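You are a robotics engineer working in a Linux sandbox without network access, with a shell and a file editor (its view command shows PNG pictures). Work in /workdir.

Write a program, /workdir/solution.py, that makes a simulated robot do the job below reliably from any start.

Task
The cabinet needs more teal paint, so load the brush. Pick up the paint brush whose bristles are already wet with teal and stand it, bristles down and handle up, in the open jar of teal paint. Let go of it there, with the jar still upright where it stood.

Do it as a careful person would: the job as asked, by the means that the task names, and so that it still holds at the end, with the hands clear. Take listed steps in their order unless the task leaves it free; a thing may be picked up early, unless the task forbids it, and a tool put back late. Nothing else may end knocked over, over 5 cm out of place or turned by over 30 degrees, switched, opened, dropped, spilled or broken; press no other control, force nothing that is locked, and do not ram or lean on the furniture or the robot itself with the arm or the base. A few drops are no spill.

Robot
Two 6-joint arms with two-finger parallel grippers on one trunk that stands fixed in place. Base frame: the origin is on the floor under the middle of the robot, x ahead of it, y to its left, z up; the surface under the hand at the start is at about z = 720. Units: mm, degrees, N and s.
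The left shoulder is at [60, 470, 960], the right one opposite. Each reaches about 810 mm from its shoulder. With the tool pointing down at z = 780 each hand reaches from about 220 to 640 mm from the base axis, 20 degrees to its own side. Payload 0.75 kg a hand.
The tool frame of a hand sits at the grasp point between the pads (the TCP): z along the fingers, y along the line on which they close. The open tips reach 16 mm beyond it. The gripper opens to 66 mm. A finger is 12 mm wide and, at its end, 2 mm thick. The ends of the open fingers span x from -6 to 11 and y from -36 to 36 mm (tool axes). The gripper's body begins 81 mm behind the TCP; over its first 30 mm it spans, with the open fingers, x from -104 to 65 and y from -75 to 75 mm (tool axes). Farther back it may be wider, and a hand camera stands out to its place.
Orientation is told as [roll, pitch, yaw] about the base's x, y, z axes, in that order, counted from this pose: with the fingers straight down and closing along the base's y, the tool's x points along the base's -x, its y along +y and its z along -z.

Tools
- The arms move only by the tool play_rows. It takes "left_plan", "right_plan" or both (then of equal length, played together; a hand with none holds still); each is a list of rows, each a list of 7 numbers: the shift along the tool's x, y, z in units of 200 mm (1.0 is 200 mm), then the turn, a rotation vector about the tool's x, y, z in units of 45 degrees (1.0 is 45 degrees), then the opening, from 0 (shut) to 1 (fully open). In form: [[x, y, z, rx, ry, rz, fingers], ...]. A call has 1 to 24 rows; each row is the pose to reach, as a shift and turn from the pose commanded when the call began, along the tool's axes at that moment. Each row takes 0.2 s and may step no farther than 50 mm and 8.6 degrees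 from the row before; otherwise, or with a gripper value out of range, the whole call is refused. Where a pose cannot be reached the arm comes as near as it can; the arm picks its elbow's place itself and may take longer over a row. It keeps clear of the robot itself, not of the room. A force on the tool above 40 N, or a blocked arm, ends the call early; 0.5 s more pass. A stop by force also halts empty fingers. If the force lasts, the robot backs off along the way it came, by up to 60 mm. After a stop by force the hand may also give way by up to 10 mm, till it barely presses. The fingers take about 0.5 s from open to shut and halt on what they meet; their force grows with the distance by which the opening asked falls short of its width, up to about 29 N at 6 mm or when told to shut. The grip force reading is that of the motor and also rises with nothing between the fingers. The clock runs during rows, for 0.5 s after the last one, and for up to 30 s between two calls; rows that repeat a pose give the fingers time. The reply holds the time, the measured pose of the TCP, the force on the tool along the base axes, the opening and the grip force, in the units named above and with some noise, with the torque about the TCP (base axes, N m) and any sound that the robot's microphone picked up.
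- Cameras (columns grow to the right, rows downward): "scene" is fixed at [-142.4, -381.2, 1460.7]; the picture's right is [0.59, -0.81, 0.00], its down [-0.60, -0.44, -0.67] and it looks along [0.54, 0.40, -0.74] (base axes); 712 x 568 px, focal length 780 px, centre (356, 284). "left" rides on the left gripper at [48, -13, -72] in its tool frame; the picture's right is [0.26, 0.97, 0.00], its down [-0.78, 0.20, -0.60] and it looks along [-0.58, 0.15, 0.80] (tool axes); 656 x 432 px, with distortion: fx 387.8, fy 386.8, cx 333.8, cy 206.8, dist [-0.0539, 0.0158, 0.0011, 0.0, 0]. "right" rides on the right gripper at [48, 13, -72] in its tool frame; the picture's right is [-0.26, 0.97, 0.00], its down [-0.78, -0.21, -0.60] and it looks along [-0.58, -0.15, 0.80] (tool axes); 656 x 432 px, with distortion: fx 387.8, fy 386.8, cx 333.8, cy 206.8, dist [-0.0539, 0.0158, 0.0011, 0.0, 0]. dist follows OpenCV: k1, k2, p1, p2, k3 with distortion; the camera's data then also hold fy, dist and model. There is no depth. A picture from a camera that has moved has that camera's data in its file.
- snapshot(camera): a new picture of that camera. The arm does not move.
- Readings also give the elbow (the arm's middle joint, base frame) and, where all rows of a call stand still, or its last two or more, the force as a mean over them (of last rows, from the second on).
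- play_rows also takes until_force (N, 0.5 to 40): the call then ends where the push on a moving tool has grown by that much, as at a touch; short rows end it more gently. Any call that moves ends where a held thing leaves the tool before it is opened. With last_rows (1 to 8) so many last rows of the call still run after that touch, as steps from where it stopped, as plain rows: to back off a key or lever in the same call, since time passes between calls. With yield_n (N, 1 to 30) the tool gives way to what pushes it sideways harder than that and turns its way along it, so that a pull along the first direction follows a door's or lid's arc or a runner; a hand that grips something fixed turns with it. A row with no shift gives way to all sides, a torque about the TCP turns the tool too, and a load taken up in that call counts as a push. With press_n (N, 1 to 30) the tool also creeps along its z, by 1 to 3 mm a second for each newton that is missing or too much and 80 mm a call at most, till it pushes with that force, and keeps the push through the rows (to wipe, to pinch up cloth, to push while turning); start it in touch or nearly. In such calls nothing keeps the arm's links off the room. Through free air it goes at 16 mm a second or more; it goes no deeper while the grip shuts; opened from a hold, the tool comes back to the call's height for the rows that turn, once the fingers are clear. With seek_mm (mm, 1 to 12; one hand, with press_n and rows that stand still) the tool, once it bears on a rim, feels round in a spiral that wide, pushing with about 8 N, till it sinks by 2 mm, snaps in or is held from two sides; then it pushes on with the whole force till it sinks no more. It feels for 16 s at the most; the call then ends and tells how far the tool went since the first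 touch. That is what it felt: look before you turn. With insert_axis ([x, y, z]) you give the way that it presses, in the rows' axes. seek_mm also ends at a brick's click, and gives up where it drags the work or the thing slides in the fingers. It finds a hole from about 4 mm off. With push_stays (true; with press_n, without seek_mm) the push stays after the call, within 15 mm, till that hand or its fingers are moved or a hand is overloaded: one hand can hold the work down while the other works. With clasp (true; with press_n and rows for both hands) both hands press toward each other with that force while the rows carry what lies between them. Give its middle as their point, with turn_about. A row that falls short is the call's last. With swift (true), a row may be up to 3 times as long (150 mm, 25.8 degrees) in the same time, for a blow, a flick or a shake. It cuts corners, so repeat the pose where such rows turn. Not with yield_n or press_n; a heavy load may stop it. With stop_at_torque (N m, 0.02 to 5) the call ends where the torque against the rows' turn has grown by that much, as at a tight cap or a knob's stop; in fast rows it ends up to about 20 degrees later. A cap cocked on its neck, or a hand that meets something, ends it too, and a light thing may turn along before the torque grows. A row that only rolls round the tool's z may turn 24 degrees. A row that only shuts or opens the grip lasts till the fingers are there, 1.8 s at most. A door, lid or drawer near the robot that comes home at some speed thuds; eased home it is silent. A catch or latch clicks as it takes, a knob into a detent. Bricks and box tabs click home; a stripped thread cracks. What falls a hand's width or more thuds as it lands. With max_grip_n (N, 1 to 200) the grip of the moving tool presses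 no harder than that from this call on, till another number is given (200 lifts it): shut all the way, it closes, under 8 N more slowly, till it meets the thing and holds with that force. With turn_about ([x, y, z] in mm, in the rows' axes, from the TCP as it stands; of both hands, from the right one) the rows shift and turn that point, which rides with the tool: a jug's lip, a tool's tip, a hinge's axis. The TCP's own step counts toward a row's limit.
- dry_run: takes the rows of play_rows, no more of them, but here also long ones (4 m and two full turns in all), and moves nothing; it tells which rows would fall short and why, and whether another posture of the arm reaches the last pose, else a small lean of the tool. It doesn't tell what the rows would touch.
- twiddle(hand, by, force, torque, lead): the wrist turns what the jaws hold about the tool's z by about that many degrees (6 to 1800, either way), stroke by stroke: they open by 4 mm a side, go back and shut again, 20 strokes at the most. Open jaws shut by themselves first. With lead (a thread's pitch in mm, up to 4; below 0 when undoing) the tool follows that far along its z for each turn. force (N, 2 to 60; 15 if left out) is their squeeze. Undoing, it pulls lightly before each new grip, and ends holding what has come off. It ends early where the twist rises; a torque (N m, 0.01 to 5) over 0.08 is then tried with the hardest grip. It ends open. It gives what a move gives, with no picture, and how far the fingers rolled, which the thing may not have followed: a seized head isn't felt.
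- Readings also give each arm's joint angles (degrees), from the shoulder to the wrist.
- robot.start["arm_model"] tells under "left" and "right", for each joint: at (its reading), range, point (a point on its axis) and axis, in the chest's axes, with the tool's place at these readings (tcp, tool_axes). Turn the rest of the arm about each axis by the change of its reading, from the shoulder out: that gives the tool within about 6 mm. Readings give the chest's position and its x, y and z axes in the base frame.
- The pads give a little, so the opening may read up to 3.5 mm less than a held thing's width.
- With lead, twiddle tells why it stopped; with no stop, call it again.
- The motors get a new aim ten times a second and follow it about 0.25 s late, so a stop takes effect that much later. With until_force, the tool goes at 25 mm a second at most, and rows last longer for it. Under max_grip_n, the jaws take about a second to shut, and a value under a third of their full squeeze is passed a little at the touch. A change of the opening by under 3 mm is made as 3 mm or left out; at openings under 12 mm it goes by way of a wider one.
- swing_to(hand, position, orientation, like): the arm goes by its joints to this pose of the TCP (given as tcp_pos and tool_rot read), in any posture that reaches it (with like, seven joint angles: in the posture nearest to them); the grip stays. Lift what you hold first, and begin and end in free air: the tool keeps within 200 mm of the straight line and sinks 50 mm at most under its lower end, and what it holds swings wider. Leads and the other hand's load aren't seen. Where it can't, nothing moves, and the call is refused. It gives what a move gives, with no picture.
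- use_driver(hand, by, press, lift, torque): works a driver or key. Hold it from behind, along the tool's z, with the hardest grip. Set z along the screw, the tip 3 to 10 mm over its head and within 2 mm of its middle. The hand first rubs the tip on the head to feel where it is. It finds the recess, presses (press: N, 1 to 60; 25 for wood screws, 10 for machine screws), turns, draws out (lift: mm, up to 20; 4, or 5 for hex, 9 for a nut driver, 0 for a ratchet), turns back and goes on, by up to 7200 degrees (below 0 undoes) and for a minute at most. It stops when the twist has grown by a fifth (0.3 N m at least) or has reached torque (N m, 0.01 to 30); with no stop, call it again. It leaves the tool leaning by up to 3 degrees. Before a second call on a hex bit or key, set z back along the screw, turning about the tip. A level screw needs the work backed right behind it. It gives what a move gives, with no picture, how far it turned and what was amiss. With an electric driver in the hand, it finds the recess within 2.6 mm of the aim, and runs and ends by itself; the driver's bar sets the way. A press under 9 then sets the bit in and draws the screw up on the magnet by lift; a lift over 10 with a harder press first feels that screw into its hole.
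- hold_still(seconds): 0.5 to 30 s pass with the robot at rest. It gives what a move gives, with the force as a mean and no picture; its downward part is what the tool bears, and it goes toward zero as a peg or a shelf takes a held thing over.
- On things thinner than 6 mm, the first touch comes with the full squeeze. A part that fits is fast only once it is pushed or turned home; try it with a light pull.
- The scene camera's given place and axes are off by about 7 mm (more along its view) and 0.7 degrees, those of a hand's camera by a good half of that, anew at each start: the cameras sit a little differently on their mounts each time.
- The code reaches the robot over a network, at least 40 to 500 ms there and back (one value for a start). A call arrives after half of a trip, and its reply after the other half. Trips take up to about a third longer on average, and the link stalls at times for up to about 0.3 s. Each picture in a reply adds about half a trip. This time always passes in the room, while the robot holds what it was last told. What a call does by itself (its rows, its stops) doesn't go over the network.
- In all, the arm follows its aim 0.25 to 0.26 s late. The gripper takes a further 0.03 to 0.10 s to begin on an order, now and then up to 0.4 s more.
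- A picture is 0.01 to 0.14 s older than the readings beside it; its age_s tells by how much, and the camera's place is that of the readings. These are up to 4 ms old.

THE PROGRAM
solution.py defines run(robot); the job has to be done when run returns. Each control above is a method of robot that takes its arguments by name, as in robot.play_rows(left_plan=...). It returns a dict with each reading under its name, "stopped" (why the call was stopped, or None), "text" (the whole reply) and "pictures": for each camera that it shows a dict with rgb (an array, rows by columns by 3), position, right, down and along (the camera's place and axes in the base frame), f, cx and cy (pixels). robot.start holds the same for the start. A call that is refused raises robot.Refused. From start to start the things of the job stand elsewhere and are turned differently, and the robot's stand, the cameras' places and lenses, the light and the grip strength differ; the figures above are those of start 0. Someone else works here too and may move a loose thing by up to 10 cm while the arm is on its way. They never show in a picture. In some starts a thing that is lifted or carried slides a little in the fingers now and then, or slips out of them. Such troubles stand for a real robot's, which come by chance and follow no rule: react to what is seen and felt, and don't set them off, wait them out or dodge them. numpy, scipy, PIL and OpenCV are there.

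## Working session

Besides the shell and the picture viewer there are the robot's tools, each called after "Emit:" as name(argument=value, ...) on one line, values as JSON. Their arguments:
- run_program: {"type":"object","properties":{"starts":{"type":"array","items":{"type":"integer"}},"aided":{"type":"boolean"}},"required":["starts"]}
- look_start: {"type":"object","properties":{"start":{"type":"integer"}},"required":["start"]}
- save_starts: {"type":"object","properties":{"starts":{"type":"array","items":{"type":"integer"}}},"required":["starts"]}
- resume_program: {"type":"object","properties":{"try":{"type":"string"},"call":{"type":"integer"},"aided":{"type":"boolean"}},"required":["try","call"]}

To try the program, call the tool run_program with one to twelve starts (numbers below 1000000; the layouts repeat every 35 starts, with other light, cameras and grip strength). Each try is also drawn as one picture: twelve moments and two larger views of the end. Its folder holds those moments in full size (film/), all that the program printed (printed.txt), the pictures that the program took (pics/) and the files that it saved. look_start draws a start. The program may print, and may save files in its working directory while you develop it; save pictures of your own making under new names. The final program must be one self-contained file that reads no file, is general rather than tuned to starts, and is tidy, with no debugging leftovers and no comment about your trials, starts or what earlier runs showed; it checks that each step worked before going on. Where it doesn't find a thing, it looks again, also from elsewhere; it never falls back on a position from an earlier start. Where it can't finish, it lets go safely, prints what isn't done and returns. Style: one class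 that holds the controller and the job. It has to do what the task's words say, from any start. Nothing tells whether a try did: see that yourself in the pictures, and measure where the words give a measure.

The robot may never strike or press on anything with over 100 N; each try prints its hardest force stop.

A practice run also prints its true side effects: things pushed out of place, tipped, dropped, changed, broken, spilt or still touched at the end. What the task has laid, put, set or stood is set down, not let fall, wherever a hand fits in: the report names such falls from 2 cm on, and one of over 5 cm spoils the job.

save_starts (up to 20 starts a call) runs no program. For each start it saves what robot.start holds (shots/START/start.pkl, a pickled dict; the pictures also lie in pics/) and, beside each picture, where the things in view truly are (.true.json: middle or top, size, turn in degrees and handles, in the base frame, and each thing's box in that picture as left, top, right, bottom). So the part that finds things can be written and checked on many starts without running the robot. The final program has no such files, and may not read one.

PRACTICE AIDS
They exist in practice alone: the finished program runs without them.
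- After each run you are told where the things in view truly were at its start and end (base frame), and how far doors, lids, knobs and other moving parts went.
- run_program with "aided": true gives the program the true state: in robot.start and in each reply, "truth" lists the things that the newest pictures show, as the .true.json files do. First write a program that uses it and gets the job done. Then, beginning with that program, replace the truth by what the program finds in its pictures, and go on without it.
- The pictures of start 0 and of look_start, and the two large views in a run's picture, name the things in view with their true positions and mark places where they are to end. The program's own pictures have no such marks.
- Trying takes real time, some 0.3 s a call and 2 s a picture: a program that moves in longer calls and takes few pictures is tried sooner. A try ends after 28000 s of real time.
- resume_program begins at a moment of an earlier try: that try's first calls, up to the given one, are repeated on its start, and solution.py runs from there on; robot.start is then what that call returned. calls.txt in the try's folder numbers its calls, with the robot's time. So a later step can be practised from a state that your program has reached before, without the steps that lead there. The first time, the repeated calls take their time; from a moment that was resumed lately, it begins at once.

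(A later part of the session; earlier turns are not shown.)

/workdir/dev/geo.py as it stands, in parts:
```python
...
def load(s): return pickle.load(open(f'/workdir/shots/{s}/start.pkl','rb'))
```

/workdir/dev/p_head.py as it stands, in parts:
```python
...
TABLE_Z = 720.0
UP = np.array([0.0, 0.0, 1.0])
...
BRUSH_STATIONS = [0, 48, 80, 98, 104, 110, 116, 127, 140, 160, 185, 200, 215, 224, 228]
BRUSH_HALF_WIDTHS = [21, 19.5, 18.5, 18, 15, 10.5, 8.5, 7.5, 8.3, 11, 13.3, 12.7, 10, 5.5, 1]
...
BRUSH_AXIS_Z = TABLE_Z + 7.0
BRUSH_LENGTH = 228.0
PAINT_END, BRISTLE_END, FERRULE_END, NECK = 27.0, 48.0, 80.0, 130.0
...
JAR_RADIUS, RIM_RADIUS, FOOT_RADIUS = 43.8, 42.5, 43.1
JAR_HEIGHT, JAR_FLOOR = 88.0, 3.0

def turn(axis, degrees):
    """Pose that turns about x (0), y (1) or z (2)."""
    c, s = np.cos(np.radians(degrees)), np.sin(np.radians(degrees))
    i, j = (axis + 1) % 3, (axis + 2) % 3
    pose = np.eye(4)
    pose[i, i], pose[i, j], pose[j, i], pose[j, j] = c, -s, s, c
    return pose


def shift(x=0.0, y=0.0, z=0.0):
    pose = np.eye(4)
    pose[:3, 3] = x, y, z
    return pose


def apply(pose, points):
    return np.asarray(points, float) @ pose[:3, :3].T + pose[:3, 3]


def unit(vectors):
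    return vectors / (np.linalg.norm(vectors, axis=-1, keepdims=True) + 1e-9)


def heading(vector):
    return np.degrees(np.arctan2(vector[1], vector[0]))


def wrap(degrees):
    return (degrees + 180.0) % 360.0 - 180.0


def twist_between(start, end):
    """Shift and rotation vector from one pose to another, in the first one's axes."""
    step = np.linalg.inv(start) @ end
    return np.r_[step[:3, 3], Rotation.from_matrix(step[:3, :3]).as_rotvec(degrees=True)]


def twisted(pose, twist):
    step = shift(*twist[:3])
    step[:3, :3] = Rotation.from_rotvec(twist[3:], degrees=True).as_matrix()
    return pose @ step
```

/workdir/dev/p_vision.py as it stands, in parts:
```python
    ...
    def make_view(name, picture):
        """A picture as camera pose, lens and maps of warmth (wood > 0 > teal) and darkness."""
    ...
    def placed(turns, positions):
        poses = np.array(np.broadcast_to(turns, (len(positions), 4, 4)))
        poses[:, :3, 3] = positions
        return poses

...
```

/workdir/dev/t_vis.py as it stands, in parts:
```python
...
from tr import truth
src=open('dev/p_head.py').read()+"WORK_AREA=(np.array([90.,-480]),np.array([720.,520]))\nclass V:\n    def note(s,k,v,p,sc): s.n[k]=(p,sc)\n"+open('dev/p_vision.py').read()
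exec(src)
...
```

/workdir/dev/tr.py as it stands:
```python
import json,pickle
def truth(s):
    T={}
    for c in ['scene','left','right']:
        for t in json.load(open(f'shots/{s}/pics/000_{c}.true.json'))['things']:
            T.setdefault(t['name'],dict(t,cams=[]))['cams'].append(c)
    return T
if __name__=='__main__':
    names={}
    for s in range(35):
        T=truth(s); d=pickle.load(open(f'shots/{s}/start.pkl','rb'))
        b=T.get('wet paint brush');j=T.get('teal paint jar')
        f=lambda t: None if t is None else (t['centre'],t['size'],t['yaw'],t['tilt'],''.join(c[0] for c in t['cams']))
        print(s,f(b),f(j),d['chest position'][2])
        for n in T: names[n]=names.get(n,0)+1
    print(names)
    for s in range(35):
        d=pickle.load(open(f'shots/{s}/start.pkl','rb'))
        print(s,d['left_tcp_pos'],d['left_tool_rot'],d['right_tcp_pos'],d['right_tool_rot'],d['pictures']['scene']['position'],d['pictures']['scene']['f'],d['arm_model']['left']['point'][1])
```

```bash
cd /workdir; python3 - <<'E'
s=open('dev/p_head.py').read()
s=s.replace('''

def turn(axis''','''
# Tool frame: where the pads take the brush, and the hand as spheres (x, y, z, radius).
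FINGER_CORNERS = np.array([[-6.0, 0.0, 16.0], [11.0, 0.0, 16.0]])
FINGER_SPHERES = [(x, side * y, z, r) for side in (-1, 1)
                  for x, y, z, r in ((2, 34, 6, 8), (1, 40, -20, 13), (-14, 43, -55, 14), (16, 43, -55, 14))]
BODY_SPHERES = [(x, side * y, z, r) for side in (-1, 1)
                for x, y, z, r in ((-9, 64, -92, 13), (9, 64, -92, 13), (-16, 30, -94, 15), (16, 30, -94, 15))]
BODY_SPHERES += [(54, 0, -80, 16), (-90, 0, -106, 29), (-48, 0, -118, 16),
                 (0, 0, -120, 34), (0, 0, -160, 40), (0, 0, -200, 42)]
HAND_SPHERES = np.array(FINGER_SPHERES + BODY_SPHERES, float)
CAMERA_IN_TOOL = np.array([48.0, 0.0, -72.0])
CAMERA_PITCH = 36.0

# The robot's own table-like base plate, and the room that the hands may use.
PLATE_LOW, PLATE_HIGH = np.array([-240.0, -600.0, 768.0]), np.array([176.0, 600.0, 827.0])
WORK_AREA = (np.array([90.0, -480.0]), np.array([720.0, 520.0]))
HAND_X_RANGE = (-120.0, 700.0)
CARRY_Z = 985.0

# Joints rest this far off their command (weight), give or take the dead band (friction).
JOINT_SAG = np.array([0.0, -1.35, -0.4, 0.0, 0.0, 0.0])
DEAD_BAND = np.array([0.15, 1.1, 0.45, 0.25, 0.3, 0.2])

HANDS = ("left", "right")
OTHER = {"left": "right", "right": "left"}


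class Setback(Exception):
    """A step did not work; the job starts over from a fresh look."""


def turn(axis''',1)
open('dev/p_head.py','w').write(s)
E
cat > dev/p_arm.py <<'E'
FINGERS_DOWN = turn(1, 180)


class BrushLoader:
    """Controller and job."""

    def __init__(self, robot):
        self.robot = robot
        self.state = robot.start
        self.arms = {hand: self.read_arm(robot.start, hand) for hand in HANDS}
        self.slack = {hand: np.zeros(6) for hand in HANDS}
        self.fingers = {hand: 1.0 for hand in HANDS}
        self.holder = None      # the hand that holds the brush
        self.in_hand = None     # the brush's pose in that hand's tool frame
        self.jar = None         # the jar's foot
        self.brush = None       # the brush's pose on the table
        self.table_views = []   # latest pictures that show where the table is free

    # ------------------------------------------------------------------ arm geometry

    @staticmethod
    def read_arm(start, hand):
        model = start["arm_model"][hand]
        shoulder, elbow, wrist = np.array(model["point"])[[1, 3, 5]]
        upper = elbow - shoulder
        limits = np.delete(np.array(model["range"], float), 2, axis=0)
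        limits[4, 0] = 8.0      # a bent wrist keeps the arm off its singular posture
        return {
            "shoulder": shoulder + start["chest position"],
            "lengths": [np.linalg.norm(link) for link in (upper, wrist - elbow, model["tcp"] - wrist)],
            "crank": np.degrees(np.arccos(unit(upper)[2])) - model["at"][1],
            "sign": np.sign(model["axis"][0][2]),
            "limits": limits,
        }

    def forward(self, hand, joints):
        """Tool pose and elbow position at these joint angles."""
        arm = self.arms[hand]
        (upper, fore, tool), sign = arm["lengths"], arm["sign"]
        elbow = (shift(*arm["shoulder"]) @ turn(2, sign * joints[0])
                 @ turn(1, joints[1] + arm["crank"]) @ shift(z=upper))
        pose = (elbow @ turn(1, joints[2] - arm["crank"]) @ shift(z=fore) @ turn(2, sign * joints[3])
                @ turn(1, joints[4]) @ turn(2, sign * joints[5]) @ shift(z=tool))
        return pose, elbow[:3, 3]

    def inverse(self, hand, pose):
        """Joint angles for a tool pose, elbow up; they may lie outside the joints' ranges."""
        arm = self.arms[hand]
        (upper, fore, tool), sign = arm["lengths"], arm["sign"]
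        wrist = pose[:3, 3] - tool * pose[:3, 2] - arm["shoulder"]
        bend = np.arccos(np.clip((wrist @ wrist - upper ** 2 - fore ** 2) / (2 * upper * fore), -1, 1))
        if bend < 0.1:
            return np.full(6, 999.0)
        lean = np.degrees(np.arctan2(np.hypot(*wrist[:2]), wrist[2])
                          - np.arctan2(fore * np.sin(bend), upper + fore * np.cos(bend)))
        rest = (turn(2, heading(wrist)) @ turn(1, lean + np.degrees(bend))).T @ pose
        return np.array([sign * heading(wrist), lean - arm["crank"], np.degrees(bend) + arm["crank"],
                         sign * heading(rest[:2, 2]), np.degrees(np.arccos(np.clip(rest[2, 2], -1, 1))),
                         sign * heading([-rest[2, 0], rest[2, 1]])])

    def joint_room(self, hand, pose):
        """Degrees left to the nearest joint limit; the shoulder's count double, as it moves least."""
        joints, limits = self.inverse(hand, pose), self.arms[hand]["limits"]
        return (np.minimum(joints - limits[:, 0], limits[:, 1] - joints) * [1, 2, 1, 1, 1, 1]).min()

    def spheres(self, hand, pose):
        """Hand, forearm and upper arm as rows of x, y, z, radius."""
        _, elbow = self.forward(hand, self.inverse(hand, pose))
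        own = apply(pose, HAND_SPHERES[:, :3])
        links = np.r_[np.linspace(own[-1], elbow, 7)[1:], np.linspace(elbow, self.arms[hand]["shoulder"], 6)[1:]]
        return np.r_[np.c_[own, HAND_SPHERES[:, 3]], np.c_[links, np.full(len(links), 36.0)]]

    @staticmethod
    def brush_spheres(pose):
        stations = np.arange(10.0, BRUSH_LENGTH, 21.0)
        return np.c_[apply(pose, stations[:, None] * [1, 0, 0]),
                     np.interp(stations, BRUSH_STATIONS, BRUSH_HALF_WIDTHS)]

    @staticmethod
    def gap_between(first, second):
        distance = np.linalg.norm(first[:, None, :3] - second[None, :, :3], axis=-1)
        return (distance - first[:, None, 3] - second[None, :, 3]).min()

    @staticmethod
    def gap_to_plate(spheres):
        outside = np.maximum(np.maximum(PLATE_LOW - spheres[:, :3], spheres[:, :3] - PLATE_HIGH), 0)
        return (np.linalg.norm(outside, axis=1) - spheres[:, 3]).min()

    def gap_to_jar(self, spheres):
        if self.jar is None:
            return np.inf
        aside = np.linalg.norm(spheres[:, :2] - self.jar[:2], axis=1) - JAR_RADIUS - 2
        above = spheres[:, 2] - TABLE_Z - JAR_HEIGHT
        return (np.hypot(np.maximum(aside, 0), np.maximum(above, 0)) - spheres[:, 3]).min()

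    def clearance(self, hand, pose, obstacles=None):
        """Least gap of the arm to table clutter, jar, robot and `obstacles` (spheres)."""
        arm = self.spheres(hand, pose)
        own, body = arm[:len(HAND_SPHERES)], arm[len(FINGER_SPHERES):]
        turrets = np.array([[*(self.arms[side]["shoulder"] - drop * UP), 75.0]
                            for side in HANDS for drop in (30, 100)])
        gaps = [self.gap_to_plate(arm), self.gap_to_jar(arm),
                (body[:, 2] - body[:, 3]).min() - TABLE_Z - 22,
                self.gap_between(own, np.r_[turrets, arm[-5:]]),
                (own[:, 0] - own[:, 3]).min() - HAND_X_RANGE[0], HAND_X_RANGE[1] - (own[:, 0] + own[:, 3]).max()]
        if obstacles is not None:
            gaps.append(self.gap_between(arm, obstacles) - 25)
        return min(gaps)

    def fits(self, hand, poses, obstacles=None, room=6.0, gap=12.0):
        return all(self.joint_room(hand, pose) >= room and self.clearance(hand, pose, obstacles) >= gap
                   for pose in poses)

    def in_the_way(self, hand):
        """Spheres of the other arm and of what it holds."""
        other = OTHER[hand]
        spheres = self.spheres(other, self.pose(other))
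        if self.holder == other:
            spheres = np.r_[spheres, self.brush_spheres(self.pose(other) @ self.in_hand)]
        return spheres

    # ------------------------------------------------------------------ paths

    @staticmethod
    def line(start, end, step=25.0, step_degrees=6.0):
        """Poses along the straight line and the shortest turn, without the start."""
        twist = twist_between(start, end)
        count = int(max(np.linalg.norm(twist[:3]) / step, np.linalg.norm(twist[3:]) / step_degrees)) + 1
        return [twisted(start, twist * k / count) for k in range(1, count + 1)]

    def paths(self, hand, start, end):
        """Ways to a pose: straight; straight, but turning as the joints would; by the joints alone."""
        yield self.line(start, end)
        first, last = self.inverse(hand, start), self.inverse(hand, end)
        count = int(max(np.abs(last - first).max() / 5, np.linalg.norm((end - start)[:3, 3]) / 22)) + 1
        swing = [self.forward(hand, joints)[0] for joints in np.linspace(first, last, count + 1)[1:]]
        yield list(self.placed(swing, np.linspace(start[:3, 3], end[:3, 3], count + 1)[1:]))
        yield swing

    def leg(self, hand, start, end, obstacles, lowest):
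        """The first of these ways that is smooth for the joints and keeps clear of everything, or None."""
        room = min(2.0, self.joint_room(hand, start) - 1)
        gap = min(15.0, self.clearance(hand, start, obstacles) - 3, self.clearance(hand, end, obstacles) - 3)
        lowest = min(lowest, start[2, 3] - 5, end[2, 3] - 5)
        for path in self.paths(hand, start, end):
            joints = np.array([self.inverse(hand, pose) for pose in [start] + path])
            if (np.abs(np.diff(joints, axis=0)).max() < 14 and min(pose[2, 3] for pose in path) >= lowest
                    and self.fits(hand, path, obstacles, room, gap)):
                return path
        return None

    def route(self, hand, start, end, obstacles, lowest=CARRY_Z - 20):
        """A path that goes up, across and down as far as it has to, or None."""
        def raised(pose, height):
            return shift(z=max(0.0, height - pose[2, 3])) @ pose

        detours = [[raised(start, height), raised(end, height)] for height in (lowest + 10, 1060, 1140)]
        detours.append([raised(start, CARRY_Z), self.parking_pose(hand), raised(end, CARRY_Z)])
        for detour in detours:
            stops = [start] + [pose for pose in detour if not np.allclose(pose, start) and not np.allclose(pose, end)]
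            if not self.fits(hand, stops[1:], obstacles, 2.0, 5.0):
                continue
            legs = [self.leg(hand, here, there, obstacles, lowest) for here, there in zip(stops, stops[1:] + [end])]
            if all(legs):
                return sum(legs, [])
        return None

    def parking_pose(self, hand):
        x, y, z = self.arms[hand]["shoulder"]
        return shift(x + 250, y * 0.9, z + 120) @ FINGERS_DOWN

    # ------------------------------------------------------------------ moving

    def pose(self, hand):
        pose = shift(*self.state[hand + "_tcp_pos"])
        pose[:3, :3] = Rotation.from_euler("xyz", self.state[hand + "_tool_rot"], degrees=True).as_matrix()
        return pose @ FINGERS_DOWN

    def opening(self, hand):
        return self.state[hand + "_opening"]

    def play(self, hand, twists, **options):
        rows = [[*(twist[:3] / 200), *(twist[3:] / 45), self.fingers[hand]] for twist in twists]
        try:
            self.state = self.robot.play_rows(**{hand + "_plan": np.array(rows).tolist()}, **options)
        except self.robot.Refused as refusal:
            raise Setback(f"a move was refused ({refusal})") from None
        if self.holder == hand and self.opening(hand) < LEAST_HELD_WIDTH:
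            self.holder = None
            raise Setback("the brush slipped out of the fingers")

    def follow(self, hand, path, **options):
        """Go along a path, leading each joint by its dead band; tells whether it ran to its end."""
        joints, slack = self.inverse(hand, self.pose(hand)), self.slack[hand]
        aims, count = [self.forward(hand, joints + JOINT_SAG + slack)[0]], len(path)
        first = joints
        for pose in path:
            before, joints = joints, self.inverse(hand, pose)
            if np.abs(joints - before).max() > 40:
                raise Setback("a pose is out of the arm's reach")
            slack = np.clip(slack + 5 * (joints - before), -DEAD_BAND, DEAD_BAND)
            aims += self.line(aims[-1], self.forward(hand, joints + JOINT_SAG + slack)[0], 45.0, 8.0)
        done, base = True, 0
        while done and base < len(aims) - 1:
            chunk = [twist_between(aims[base], aim) for aim in aims[base + 1:base + 25]]
            turned = np.array([np.linalg.norm(twist[3:]) for twist in chunk])
            chunk = chunk[:max(1, int(np.cumprod(turned < 120).sum()))]
            self.play(hand, chunk, **options)
            base += len(chunk)
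            done = not self.state["stopped"] and "out of reach" not in self.state["text"]
        reached = self.inverse(hand, self.pose(hand))
        lagging = np.where(np.abs(reached - first) < 0.5, joints - reached, 0)
        self.slack[hand] = np.clip(slack + lagging, -DEAD_BAND, DEAD_BAND)
        self.note("follow", hand, path[-1], count)
        return done

    def move(self, hand, path):
        if not self.follow(hand, path):
            raise Setback(f"the {hand} arm did not get through ({self.state['stopped'] or 'out of reach'})")

    def settle(self, hand, target, point=(0, 0, 0), tolerance=2.5, step=25.0):
        """Go straight to a pose and correct until `point` (tool frame) is within the tolerance."""
        for _ in range(4):
            self.move(hand, self.line(self.pose(hand), target, step))
            if np.linalg.norm(apply(self.pose(hand), point) - apply(target, point)) < tolerance:
                break

    def travel(self, hand, target, lowest=CARRY_Z - 20):
        path = self.route(hand, self.pose(hand), target, self.in_the_way(hand), lowest)
        if path is None:
            raise Setback(f"there is no clear way for the {hand} arm")
        self.move(hand, path)

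    def park(self, hand):
        if np.linalg.norm((self.pose(hand) - self.parking_pose(hand))[:3, 3]) > 30:
            self.travel(hand, self.parking_pose(hand))

    def set_fingers(self, hand, opening, rows=3):
        self.fingers[hand] = float(np.clip(opening / FULL_OPENING, 0, 1))
        self.play(hand, [np.zeros(6)] * rows)

    def look(self, camera):
        return self.make_view(camera, self.robot.snapshot(camera=camera)["pictures"][camera])

E
python3 - <<'E'
s=open('/workdir/dev/p_head.py').read()
s=s.replace("CAMERA_PITCH = 36.0\n","CAMERA_PITCH = 36.0\nFULL_OPENING, LEAST_HELD_WIDTH = 66.0, 5.0\n")
open('/workdir/dev/p_head.py','w').write(s)
E
cat > dev/p_plan.py <<'E'
    # ------------------------------------------------------------------ planning

    @staticmethod
    def lying(point, yaw, station=NECK):
        """Pose of a brush that lies level with that station at `point`; its handle points along `yaw`."""
        return shift(*point) @ turn(2, yaw) @ shift(x=-station)

    def on_table(self, pose):
        neck = apply(pose, [NECK, 0, 0])
        return self.lying([*neck[:2], BRUSH_AXIS_Z], heading(pose[:3, 0]))

    def standing(self, bearing, height, lean):
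        """Pose of the brush over the jar's floor, leaning towards `bearing` with its top face up."""
        return (shift(*self.jar) @ turn(2, bearing) @ shift(TIP_OFFSET * lean / REST_LEAN, 0, JAR_FLOOR + height)
                @ turn(1, lean - 90))

    @staticmethod
    def grip(station, tilt, roll, side):
        """Tool pose in the lying brush's frame with the fingertips on the table.

        With a positive tilt the fingers point towards the bristles; `side` turns the hand half round.
        """
        turned = turn(0, roll) @ turn(1, tilt) @ FINGERS_DOWN @ turn(2, side)
        tips = apply(turned, FINGER_CORNERS)
        lowest = tips[tips[:, 2].argmin()]
        pad = tips.mean(axis=0) - 3 * turned[:3, 2]
        drop = lowest[2] - 10 * abs(np.sin(np.radians(roll)))
        return shift(station - pad[0], -pad[1], TABLE_Z - BRUSH_AXIS_Z - drop) @ turned

    def lift_poses(self, brush, grip, height=CARRY_Z):
        """Tool poses that take the brush off the table, out from under the base plate and up."""
        grasp = brush @ grip
        spheres = self.brush_spheres(brush)
        out = max(0.0, PLATE_HIGH[0] + 15 - (spheres[:, 0] - spheres[:, 3]).min())
        return [shift(z=22) @ grasp, shift(out, 0, 22) @ grasp, shift(out, 0, height - grasp[2, 3]) @ grasp]

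    def watching_pose(self, target, bearing, slope, distance):
        """Tool pose whose camera looks at `target` along `bearing`, `slope` degrees off straight down."""
        turned = turn(2, bearing) @ turn(1, CAMERA_PITCH - slope) @ FINGERS_DOWN
        sight = apply(turned @ turn(1, -CAMERA_PITCH), UP)
        return shift(*(target - distance * sight - apply(turned, CAMERA_IN_TOOL))) @ turned

    def grasp_quality(self, hand, brush, grip, gap):
        """How much room a grasp has for joints and hand, with the pose to look from first; None if too little."""
        grasp = brush @ grip
        poses = [grasp] + [shift(z=height) @ grasp for height in (30, 60, 100)]
        if not self.fits(hand, poses, room=7.0, gap=gap):
            return None
        bearing = heading(np.cross(grasp[:3, 1], UP))
        middle = apply(brush, [BRUSH_LENGTH / 2, 0, 0])
        for slope, distance in itertools.product((10, 25, -5, 40, 50), (270, 330)):
            outlook = self.watching_pose(middle, bearing, slope, distance)
            if (outlook[2, 3] > TABLE_Z + JAR_HEIGHT + 45 and self.fits(hand, [outlook])
                    and self.leg(hand, outlook, poses[-1], None, 0.0)):
                room, clear = self.joint_room(hand, grasp), min(self.clearance(hand, pose) for pose in poses)
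                return min(room, 25) + min(clear, 30), outlook
        return None

    def insertion_poses(self, bearing, in_hand):
        """Tool poses over the jar, at rest in it and drawn back from the brush."""
        to_tool = np.linalg.inv(in_hand)
        rest = self.standing(bearing, 0, REST_LEAN) @ to_tool
        return [self.standing(bearing, HOVER_HEIGHT, ENTRY_LEAN) @ to_tool,
                self.standing(bearing, 0, ENTRY_LEAN) @ to_tool, rest, rest @ shift(z=-RETREAT)]

    def bearings(self, hand, in_hand, start):
        """Directions in which this hand can lean the brush in the jar, as (quality, bearing), best first."""
        options = []
        for bearing in range(0, 360, 15):
            poses = self.insertion_poses(bearing, in_hand)
            room = min(self.joint_room(hand, pose) for pose in poses)
            if room >= 9 and self.fits(hand, poses):
                swing = np.abs(self.inverse(hand, poses[0]) - self.inverse(hand, start))[3:].max()
                clear = min(self.clearance(hand, pose) for pose in poses)
                options.append((min(room, 30) + min(clear, 25) - swing / 12, bearing))
        return sorted(options, reverse=True)

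    def lookouts(self, holder, bearing, in_hand):
        """Poses from which the other hand sees brush and jar past the holder, as (bearing, pose)."""
        watcher, poses = OTHER[holder], self.insertion_poses(bearing, in_hand)
        working = [self.spheres(holder, pose) for pose in poses]
        obstacles = np.concatenate(working + [self.brush_spheres(poses[0] @ in_hand)])
        blockers = np.concatenate([spheres[len(FINGER_SPHERES):] for spheres in working[:3]])
        sights = self.jar + np.array([[0, 0, JAR_HEIGHT], [0, 0, 135], [0, 0, 175], [0, 0, 215]])
        found = []
        for direction in range(0, 360, 10):
            for slope, distance in ((68, 350), (58, 330), (68, 290), (48, 340)):
                pose = self.watching_pose(self.jar + 140 * UP, direction, slope, distance)
                if not self.fits(watcher, [pose], obstacles, gap=15.0):
                    continue
                rays = np.linspace(sights, apply(pose, CAMERA_IN_TOOL), 16).reshape(-1, 3)
                if self.gap_between(np.c_[rays, np.zeros(len(rays))], blockers) > 10:
                    found.append((direction, pose))
                    break
        return found

    def lookout_pair(self, holder, bearing, in_hand):
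        """Two lookouts well apart that both show some of the brush's flat face, or None."""
        def face(direction):
            return min(abs(np.cos(np.radians(direction - bearing))), 0.7)

        pairs = [(min(abs(wrap(first[0] - second[0])), 60) / 40 - abs(wrap(first[0] - second[0])) / 300
                  + face(first[0]) + face(second[0]), first, second)
                 for first, second in itertools.combinations(self.lookouts(holder, bearing, in_hand), 2)
                 if 35 <= abs(wrap(first[0] - second[0])) <= 120]
        if not pairs:
            return None
        best = max(pairs, key=lambda pair: pair[0])[1:]
        return [pose for _, pose in sorted(best, key=lambda lookout: -abs(np.cos(np.radians(lookout[0] - bearing))))]

    def plan_insertion(self, hand, in_hand, start, bearings=None):
        """A bearing for the brush in the jar with its two lookouts, or None."""
        parked = self.spheres(OTHER[hand], self.parking_pose(OTHER[hand]))
        for _, bearing in (bearings or self.bearings(hand, in_hand, start))[:6]:
            if self.route(hand, start, self.insertion_poses(bearing, in_hand)[0], parked):
                pair = self.lookout_pair(hand, bearing, in_hand)
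                if pair:
                    return bearing, pair
        return None

    def plan_grasp(self, brush, gap=12.0):
        """Hand, grip and first outlook of the best grasp from which the brush can be stood in the jar, or None."""
        options = []
        for hand, side, tilt, roll in itertools.product(HANDS, (0, 180), (25, 15, 5, -5), (0, -8, 8)):
            grip = self.grip(NECK, tilt, roll, side)
            grasp, lift = self.grasp_quality(hand, brush, grip, gap), self.lift_poses(brush, grip)
            if grasp is None or not self.can_carry(hand, lift, grip):
                continue
            bearings = self.bearings(hand, np.linalg.inv(grip), lift[-1])
            if bearings:
                quality = grasp[0] + bearings[0][0] + tilt / 2 - 2 * abs(roll) + (8 if side == 180 else 0)
                options.append((quality, hand, grip, grasp[1], lift[-1], bearings))
        for _, hand, grip, outlook, lifted, bearings in sorted(options, key=lambda option: -option[0]):
            if self.plan_insertion(hand, np.linalg.inv(grip), lifted, bearings):
                return hand, grip, outlook
        return None

    def can_carry(self, hand, poses, grip):
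        """Whether arm and brush pass along these poses."""
        path = [pose for start, end in zip(poses, poses[1:]) for pose in self.line(start, end, 40.0, 15.0)]
        brush = np.concatenate([self.brush_spheres(pose @ np.linalg.inv(grip)) for pose in path])
        return (self.gap_to_jar(brush) > min(8.0, self.gap_to_jar(self.brush_spheres(self.brush)) - 2)
                and self.fits(hand, path, room=4.0, gap=5.0))

E
cat > dev/t_plan.py <<'E'
import sys,time,pickle
sys.path.insert(0,'/workdir/dev')
from tr import truth
exec(open('/workdir/solution.py').read())
class R: pass
def mk(s):
    r=R();r.start=pickle.load(open(f'/workdir/shots/{s}/start.pkl','rb'));T=truth(s)
    b=T['wet paint brush'];j=T['teal paint jar']
    v=BrushLoader(r);v.note=lambda *a:None;v.jar=np.array([*j['centre'][:2],720.]);v.brush=v.lying(b['centre'],b['yaw']+180,114)
    return v
if __name__=='__main__':
  for s in (map(int,sys.argv[1:]) if sys.argv[1:] else range(35)):
    v=mk(s);t=time.time();p=v.plan_grasp(v.brush)
    if not p: print(s,'NONE');continue
    h,g,o=p[:3];ih=np.linalg.inv(g);lift=v.lift_poses(v.brush,g);be,pair=v.plan_insertion(h,ih,lift[-1])
    print(s,h[0],'tilt',round(np.degrees(np.arcsin(-g[0,2]))),'roll',round(np.degrees(np.arcsin(g[2,1]))),'side',int(g[1,1]<0),v.inverse(h,v.brush@g).round().astype(int),round(v.clearance(h,v.brush@g)),'be',be,v.inverse(h,v.insertion_poses(be,ih)[0]).round().astype(int),[round(heading(np.cross(x[:3,1],UP))) for x in pair],f'{time.time()-t:.1f}s')
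E
python3 - <<'E'
s=open('/workdir/dev/p_head.py').read()
s=s.replace("CARRY_Z = 985.0\n","""CARRY_Z = 985.0

# Putting the brush in: the tips' height over the jar's floor, the lean, and the tips' place at rest.
HOVER_HEIGHT, MOUTH_HEIGHT = 122.0, 72.0
ENTRY_LEAN, REST_LEAN, TIP_OFFSET = 5.0, 13.0, 3.0
RETREAT = 70.0
""")
open('/workdir/dev/p_head.py','w').write(s)
E
cat dev/p_head.py dev/p_arm.py dev/p_vision.py dev/p_plan.py > solution.py; python3 dev/t_plan.py
```

```text
0 r tilt 15 roll 0 side 0 [  60   47   82  -12   38 -141] 45 be 135 [  16   18  108   57   99 -134] [-30, -90] 1.4s
1 r tilt 15 roll -8 side 1 [ 61  61  53  12  52 -70] 34 be 330 [ 71  34  82 -71  84 -64] [-80, -120] 0.4s
2 l tilt 25 roll 0 side 0 [50 52 75  5 78 10] 24 be 345 [ 73  38  67 -64  55  88] [120, 60] 0.4s
3 l tilt 15 roll -8 side 1 [ 38  37 105  24  27 -31] 44 be 240 [50 26 97 87 56 63] [80, 20] 0.6s
4 l tilt 15 roll 0 side 0 [ 44  32 117  11  18 156] 45 be 330 [ 71  44  62 -78  39  92] [140, 80] 0.5s
5 r tilt 15 roll 0 side 0 [ 59  51  74  11  43 141] 42 be 0 [ 62  22 101 -87  56 117] [-70, -110] 2.4s
6 l tilt 15 roll 8 side 1 [ 56  26 129 -44  21  72] 28 be 240 [55 43 65 75 69 78] [80, 20] 0.2s
7 l tilt 15 roll 0 side 0 [49 51 75 14 63 52] 45 be 345 [ 72  45  61 -76  54  95] [120, 50] 1.3s
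8 l tilt 15 roll 8 side 1 [ 54  53  70 -14  69 109] 43 be 255 [45 38 74 78 63 75] [90, 30] 1.7s
9 l tilt 25 roll 0 side 0 [ 28  27 133  68  25  48] 24 be 330 [ 72  37  68 -62  41  79] [140, 80] 1.3s
10 l tilt 15 roll -8 side 1 [ 39  25 131  46  19 -68] 44 be 240 [56 29 91 87 51 66] [80, 20] 0.6s
11 r tilt 5 roll 0 side 0 [43 54 63  3 67 27] 63 be 120 [   2   20  112   64  103 -137] [-40, -100] 0.4s
12 l tilt 15 roll 0 side 0 [ 58  38 101 -10  53 -26] 34 be 225 [  51   41   68   73   78 -106] [60, 0] 1.0s
13 l tilt 15 roll 0 side 0 [37 44 89 11 59 33] 45 be 225 [  51   41   68   73   78 -106] [60, 0] 1.2s
14 l tilt 5 roll -8 side 0 [40 59 57 10 66 20] 46 be 0 [ 72  42  74 -92  62 115] [50, 130] 0.2s
15 l tilt 25 roll 0 side 0 [ 16  33 117  49  32  64] 24 be 15 [ 81  28  84 -60  84 112] [140, 90] 1.3s
16 l tilt 25 roll 0 side 0 [38 52 75  6 78 11] 24 be 240 [ 60  37  68  64  57 -89] [80, 20] 0.4s
17 l tilt 25 roll 0 side 0 [ 61  56  67 -25  68 -58] 24 be 255 [ 49  42  59  61  55 -83] [90, 30] 1.5s
18 r tilt 15 roll 0 side 0 [48 57 63 17 58 98] 45 be 15 [ 52  46  59 -76  36  88] [-50, -90] 0.6s
19 r tilt 5 roll 0 side 0 [63 55 65  2 65 18] 58 be 135 [  12   21  112   60  106 -140] [-30, -90] 0.5s
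20 r tilt 15 roll 8 side 1 [ 56  54  67  12  45 -10] 44 be 135 [ 15   8 125  61  92  42] [-30, -90] 0.8s
21 l tilt 15 roll -8 side 1 [ 28  23 138  58  16 -79] 44 be 240 [50 30 89 84 56 67] [80, 20] 0.6s
22 r tilt 15 roll 8 side 1 [ 59  40  97  19  30 -22] 33 be 90 [27 41 69 80 51 80] [-100, -40] 0.6s
23 r tilt 15 roll -8 side 1 [  48   59   57   16   72 -149] 44 be 60 [ 14  -4 141 102  51  46] [-110, -50] 0.7s
24 l tilt 15 roll 0 side 0 [45 49 78  2 68  8] 45 be 225 [  49   38   74   73   79 -110] [60, 0] 0.5s
25 r tilt 25 roll 0 side 0 [  63   54   71  -19   34 -140] 24 be 135 [  28   26   88   56   91 -119] [-30, -90] 2.4s
26 NONE
27 l tilt 15 roll 0 side 0 [ 41  38 101  23  36  96] 45 be 330 [ 76  40  70 -82  43  98] [150, 90] 0.9s
28 l tilt 25 roll 0 side 0 [33 53 73 27 64 59] 24 be 330 [ 62  41  61 -54  34  66] [110, 50] 1.1s
29 r tilt 5 roll -8 side 0 [ 67  59  57 -10  65 -25] 39 be 135 [  14   25  105   67  101 -135] [-30, -90] 0.6s
30 l tilt 15 roll 0 side 0 [28 55 66  4 73 14] 45 be 0 [ 76  38  74 -76  70 107] [130, 70] 0.5s
31 l tilt 25 roll 0 side 0 [ 65  46  88 -18  66 -33] 24 be 270 [ 67  44  56  44  29 -52] [110, 50] 1.2s
32 l tilt 15 roll 0 side 0 [ 45  38 101   0  55   0] 25 be 15 [ 73  38  74 -72  81 110] [80, 130] 0.4s
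33 NONE
34 l tilt 15 roll 0 side 0 [41 49 77 16 60 57] 45 be 345 [ 78  42  66 -77  59 100] [120, 50] 1.0s
```

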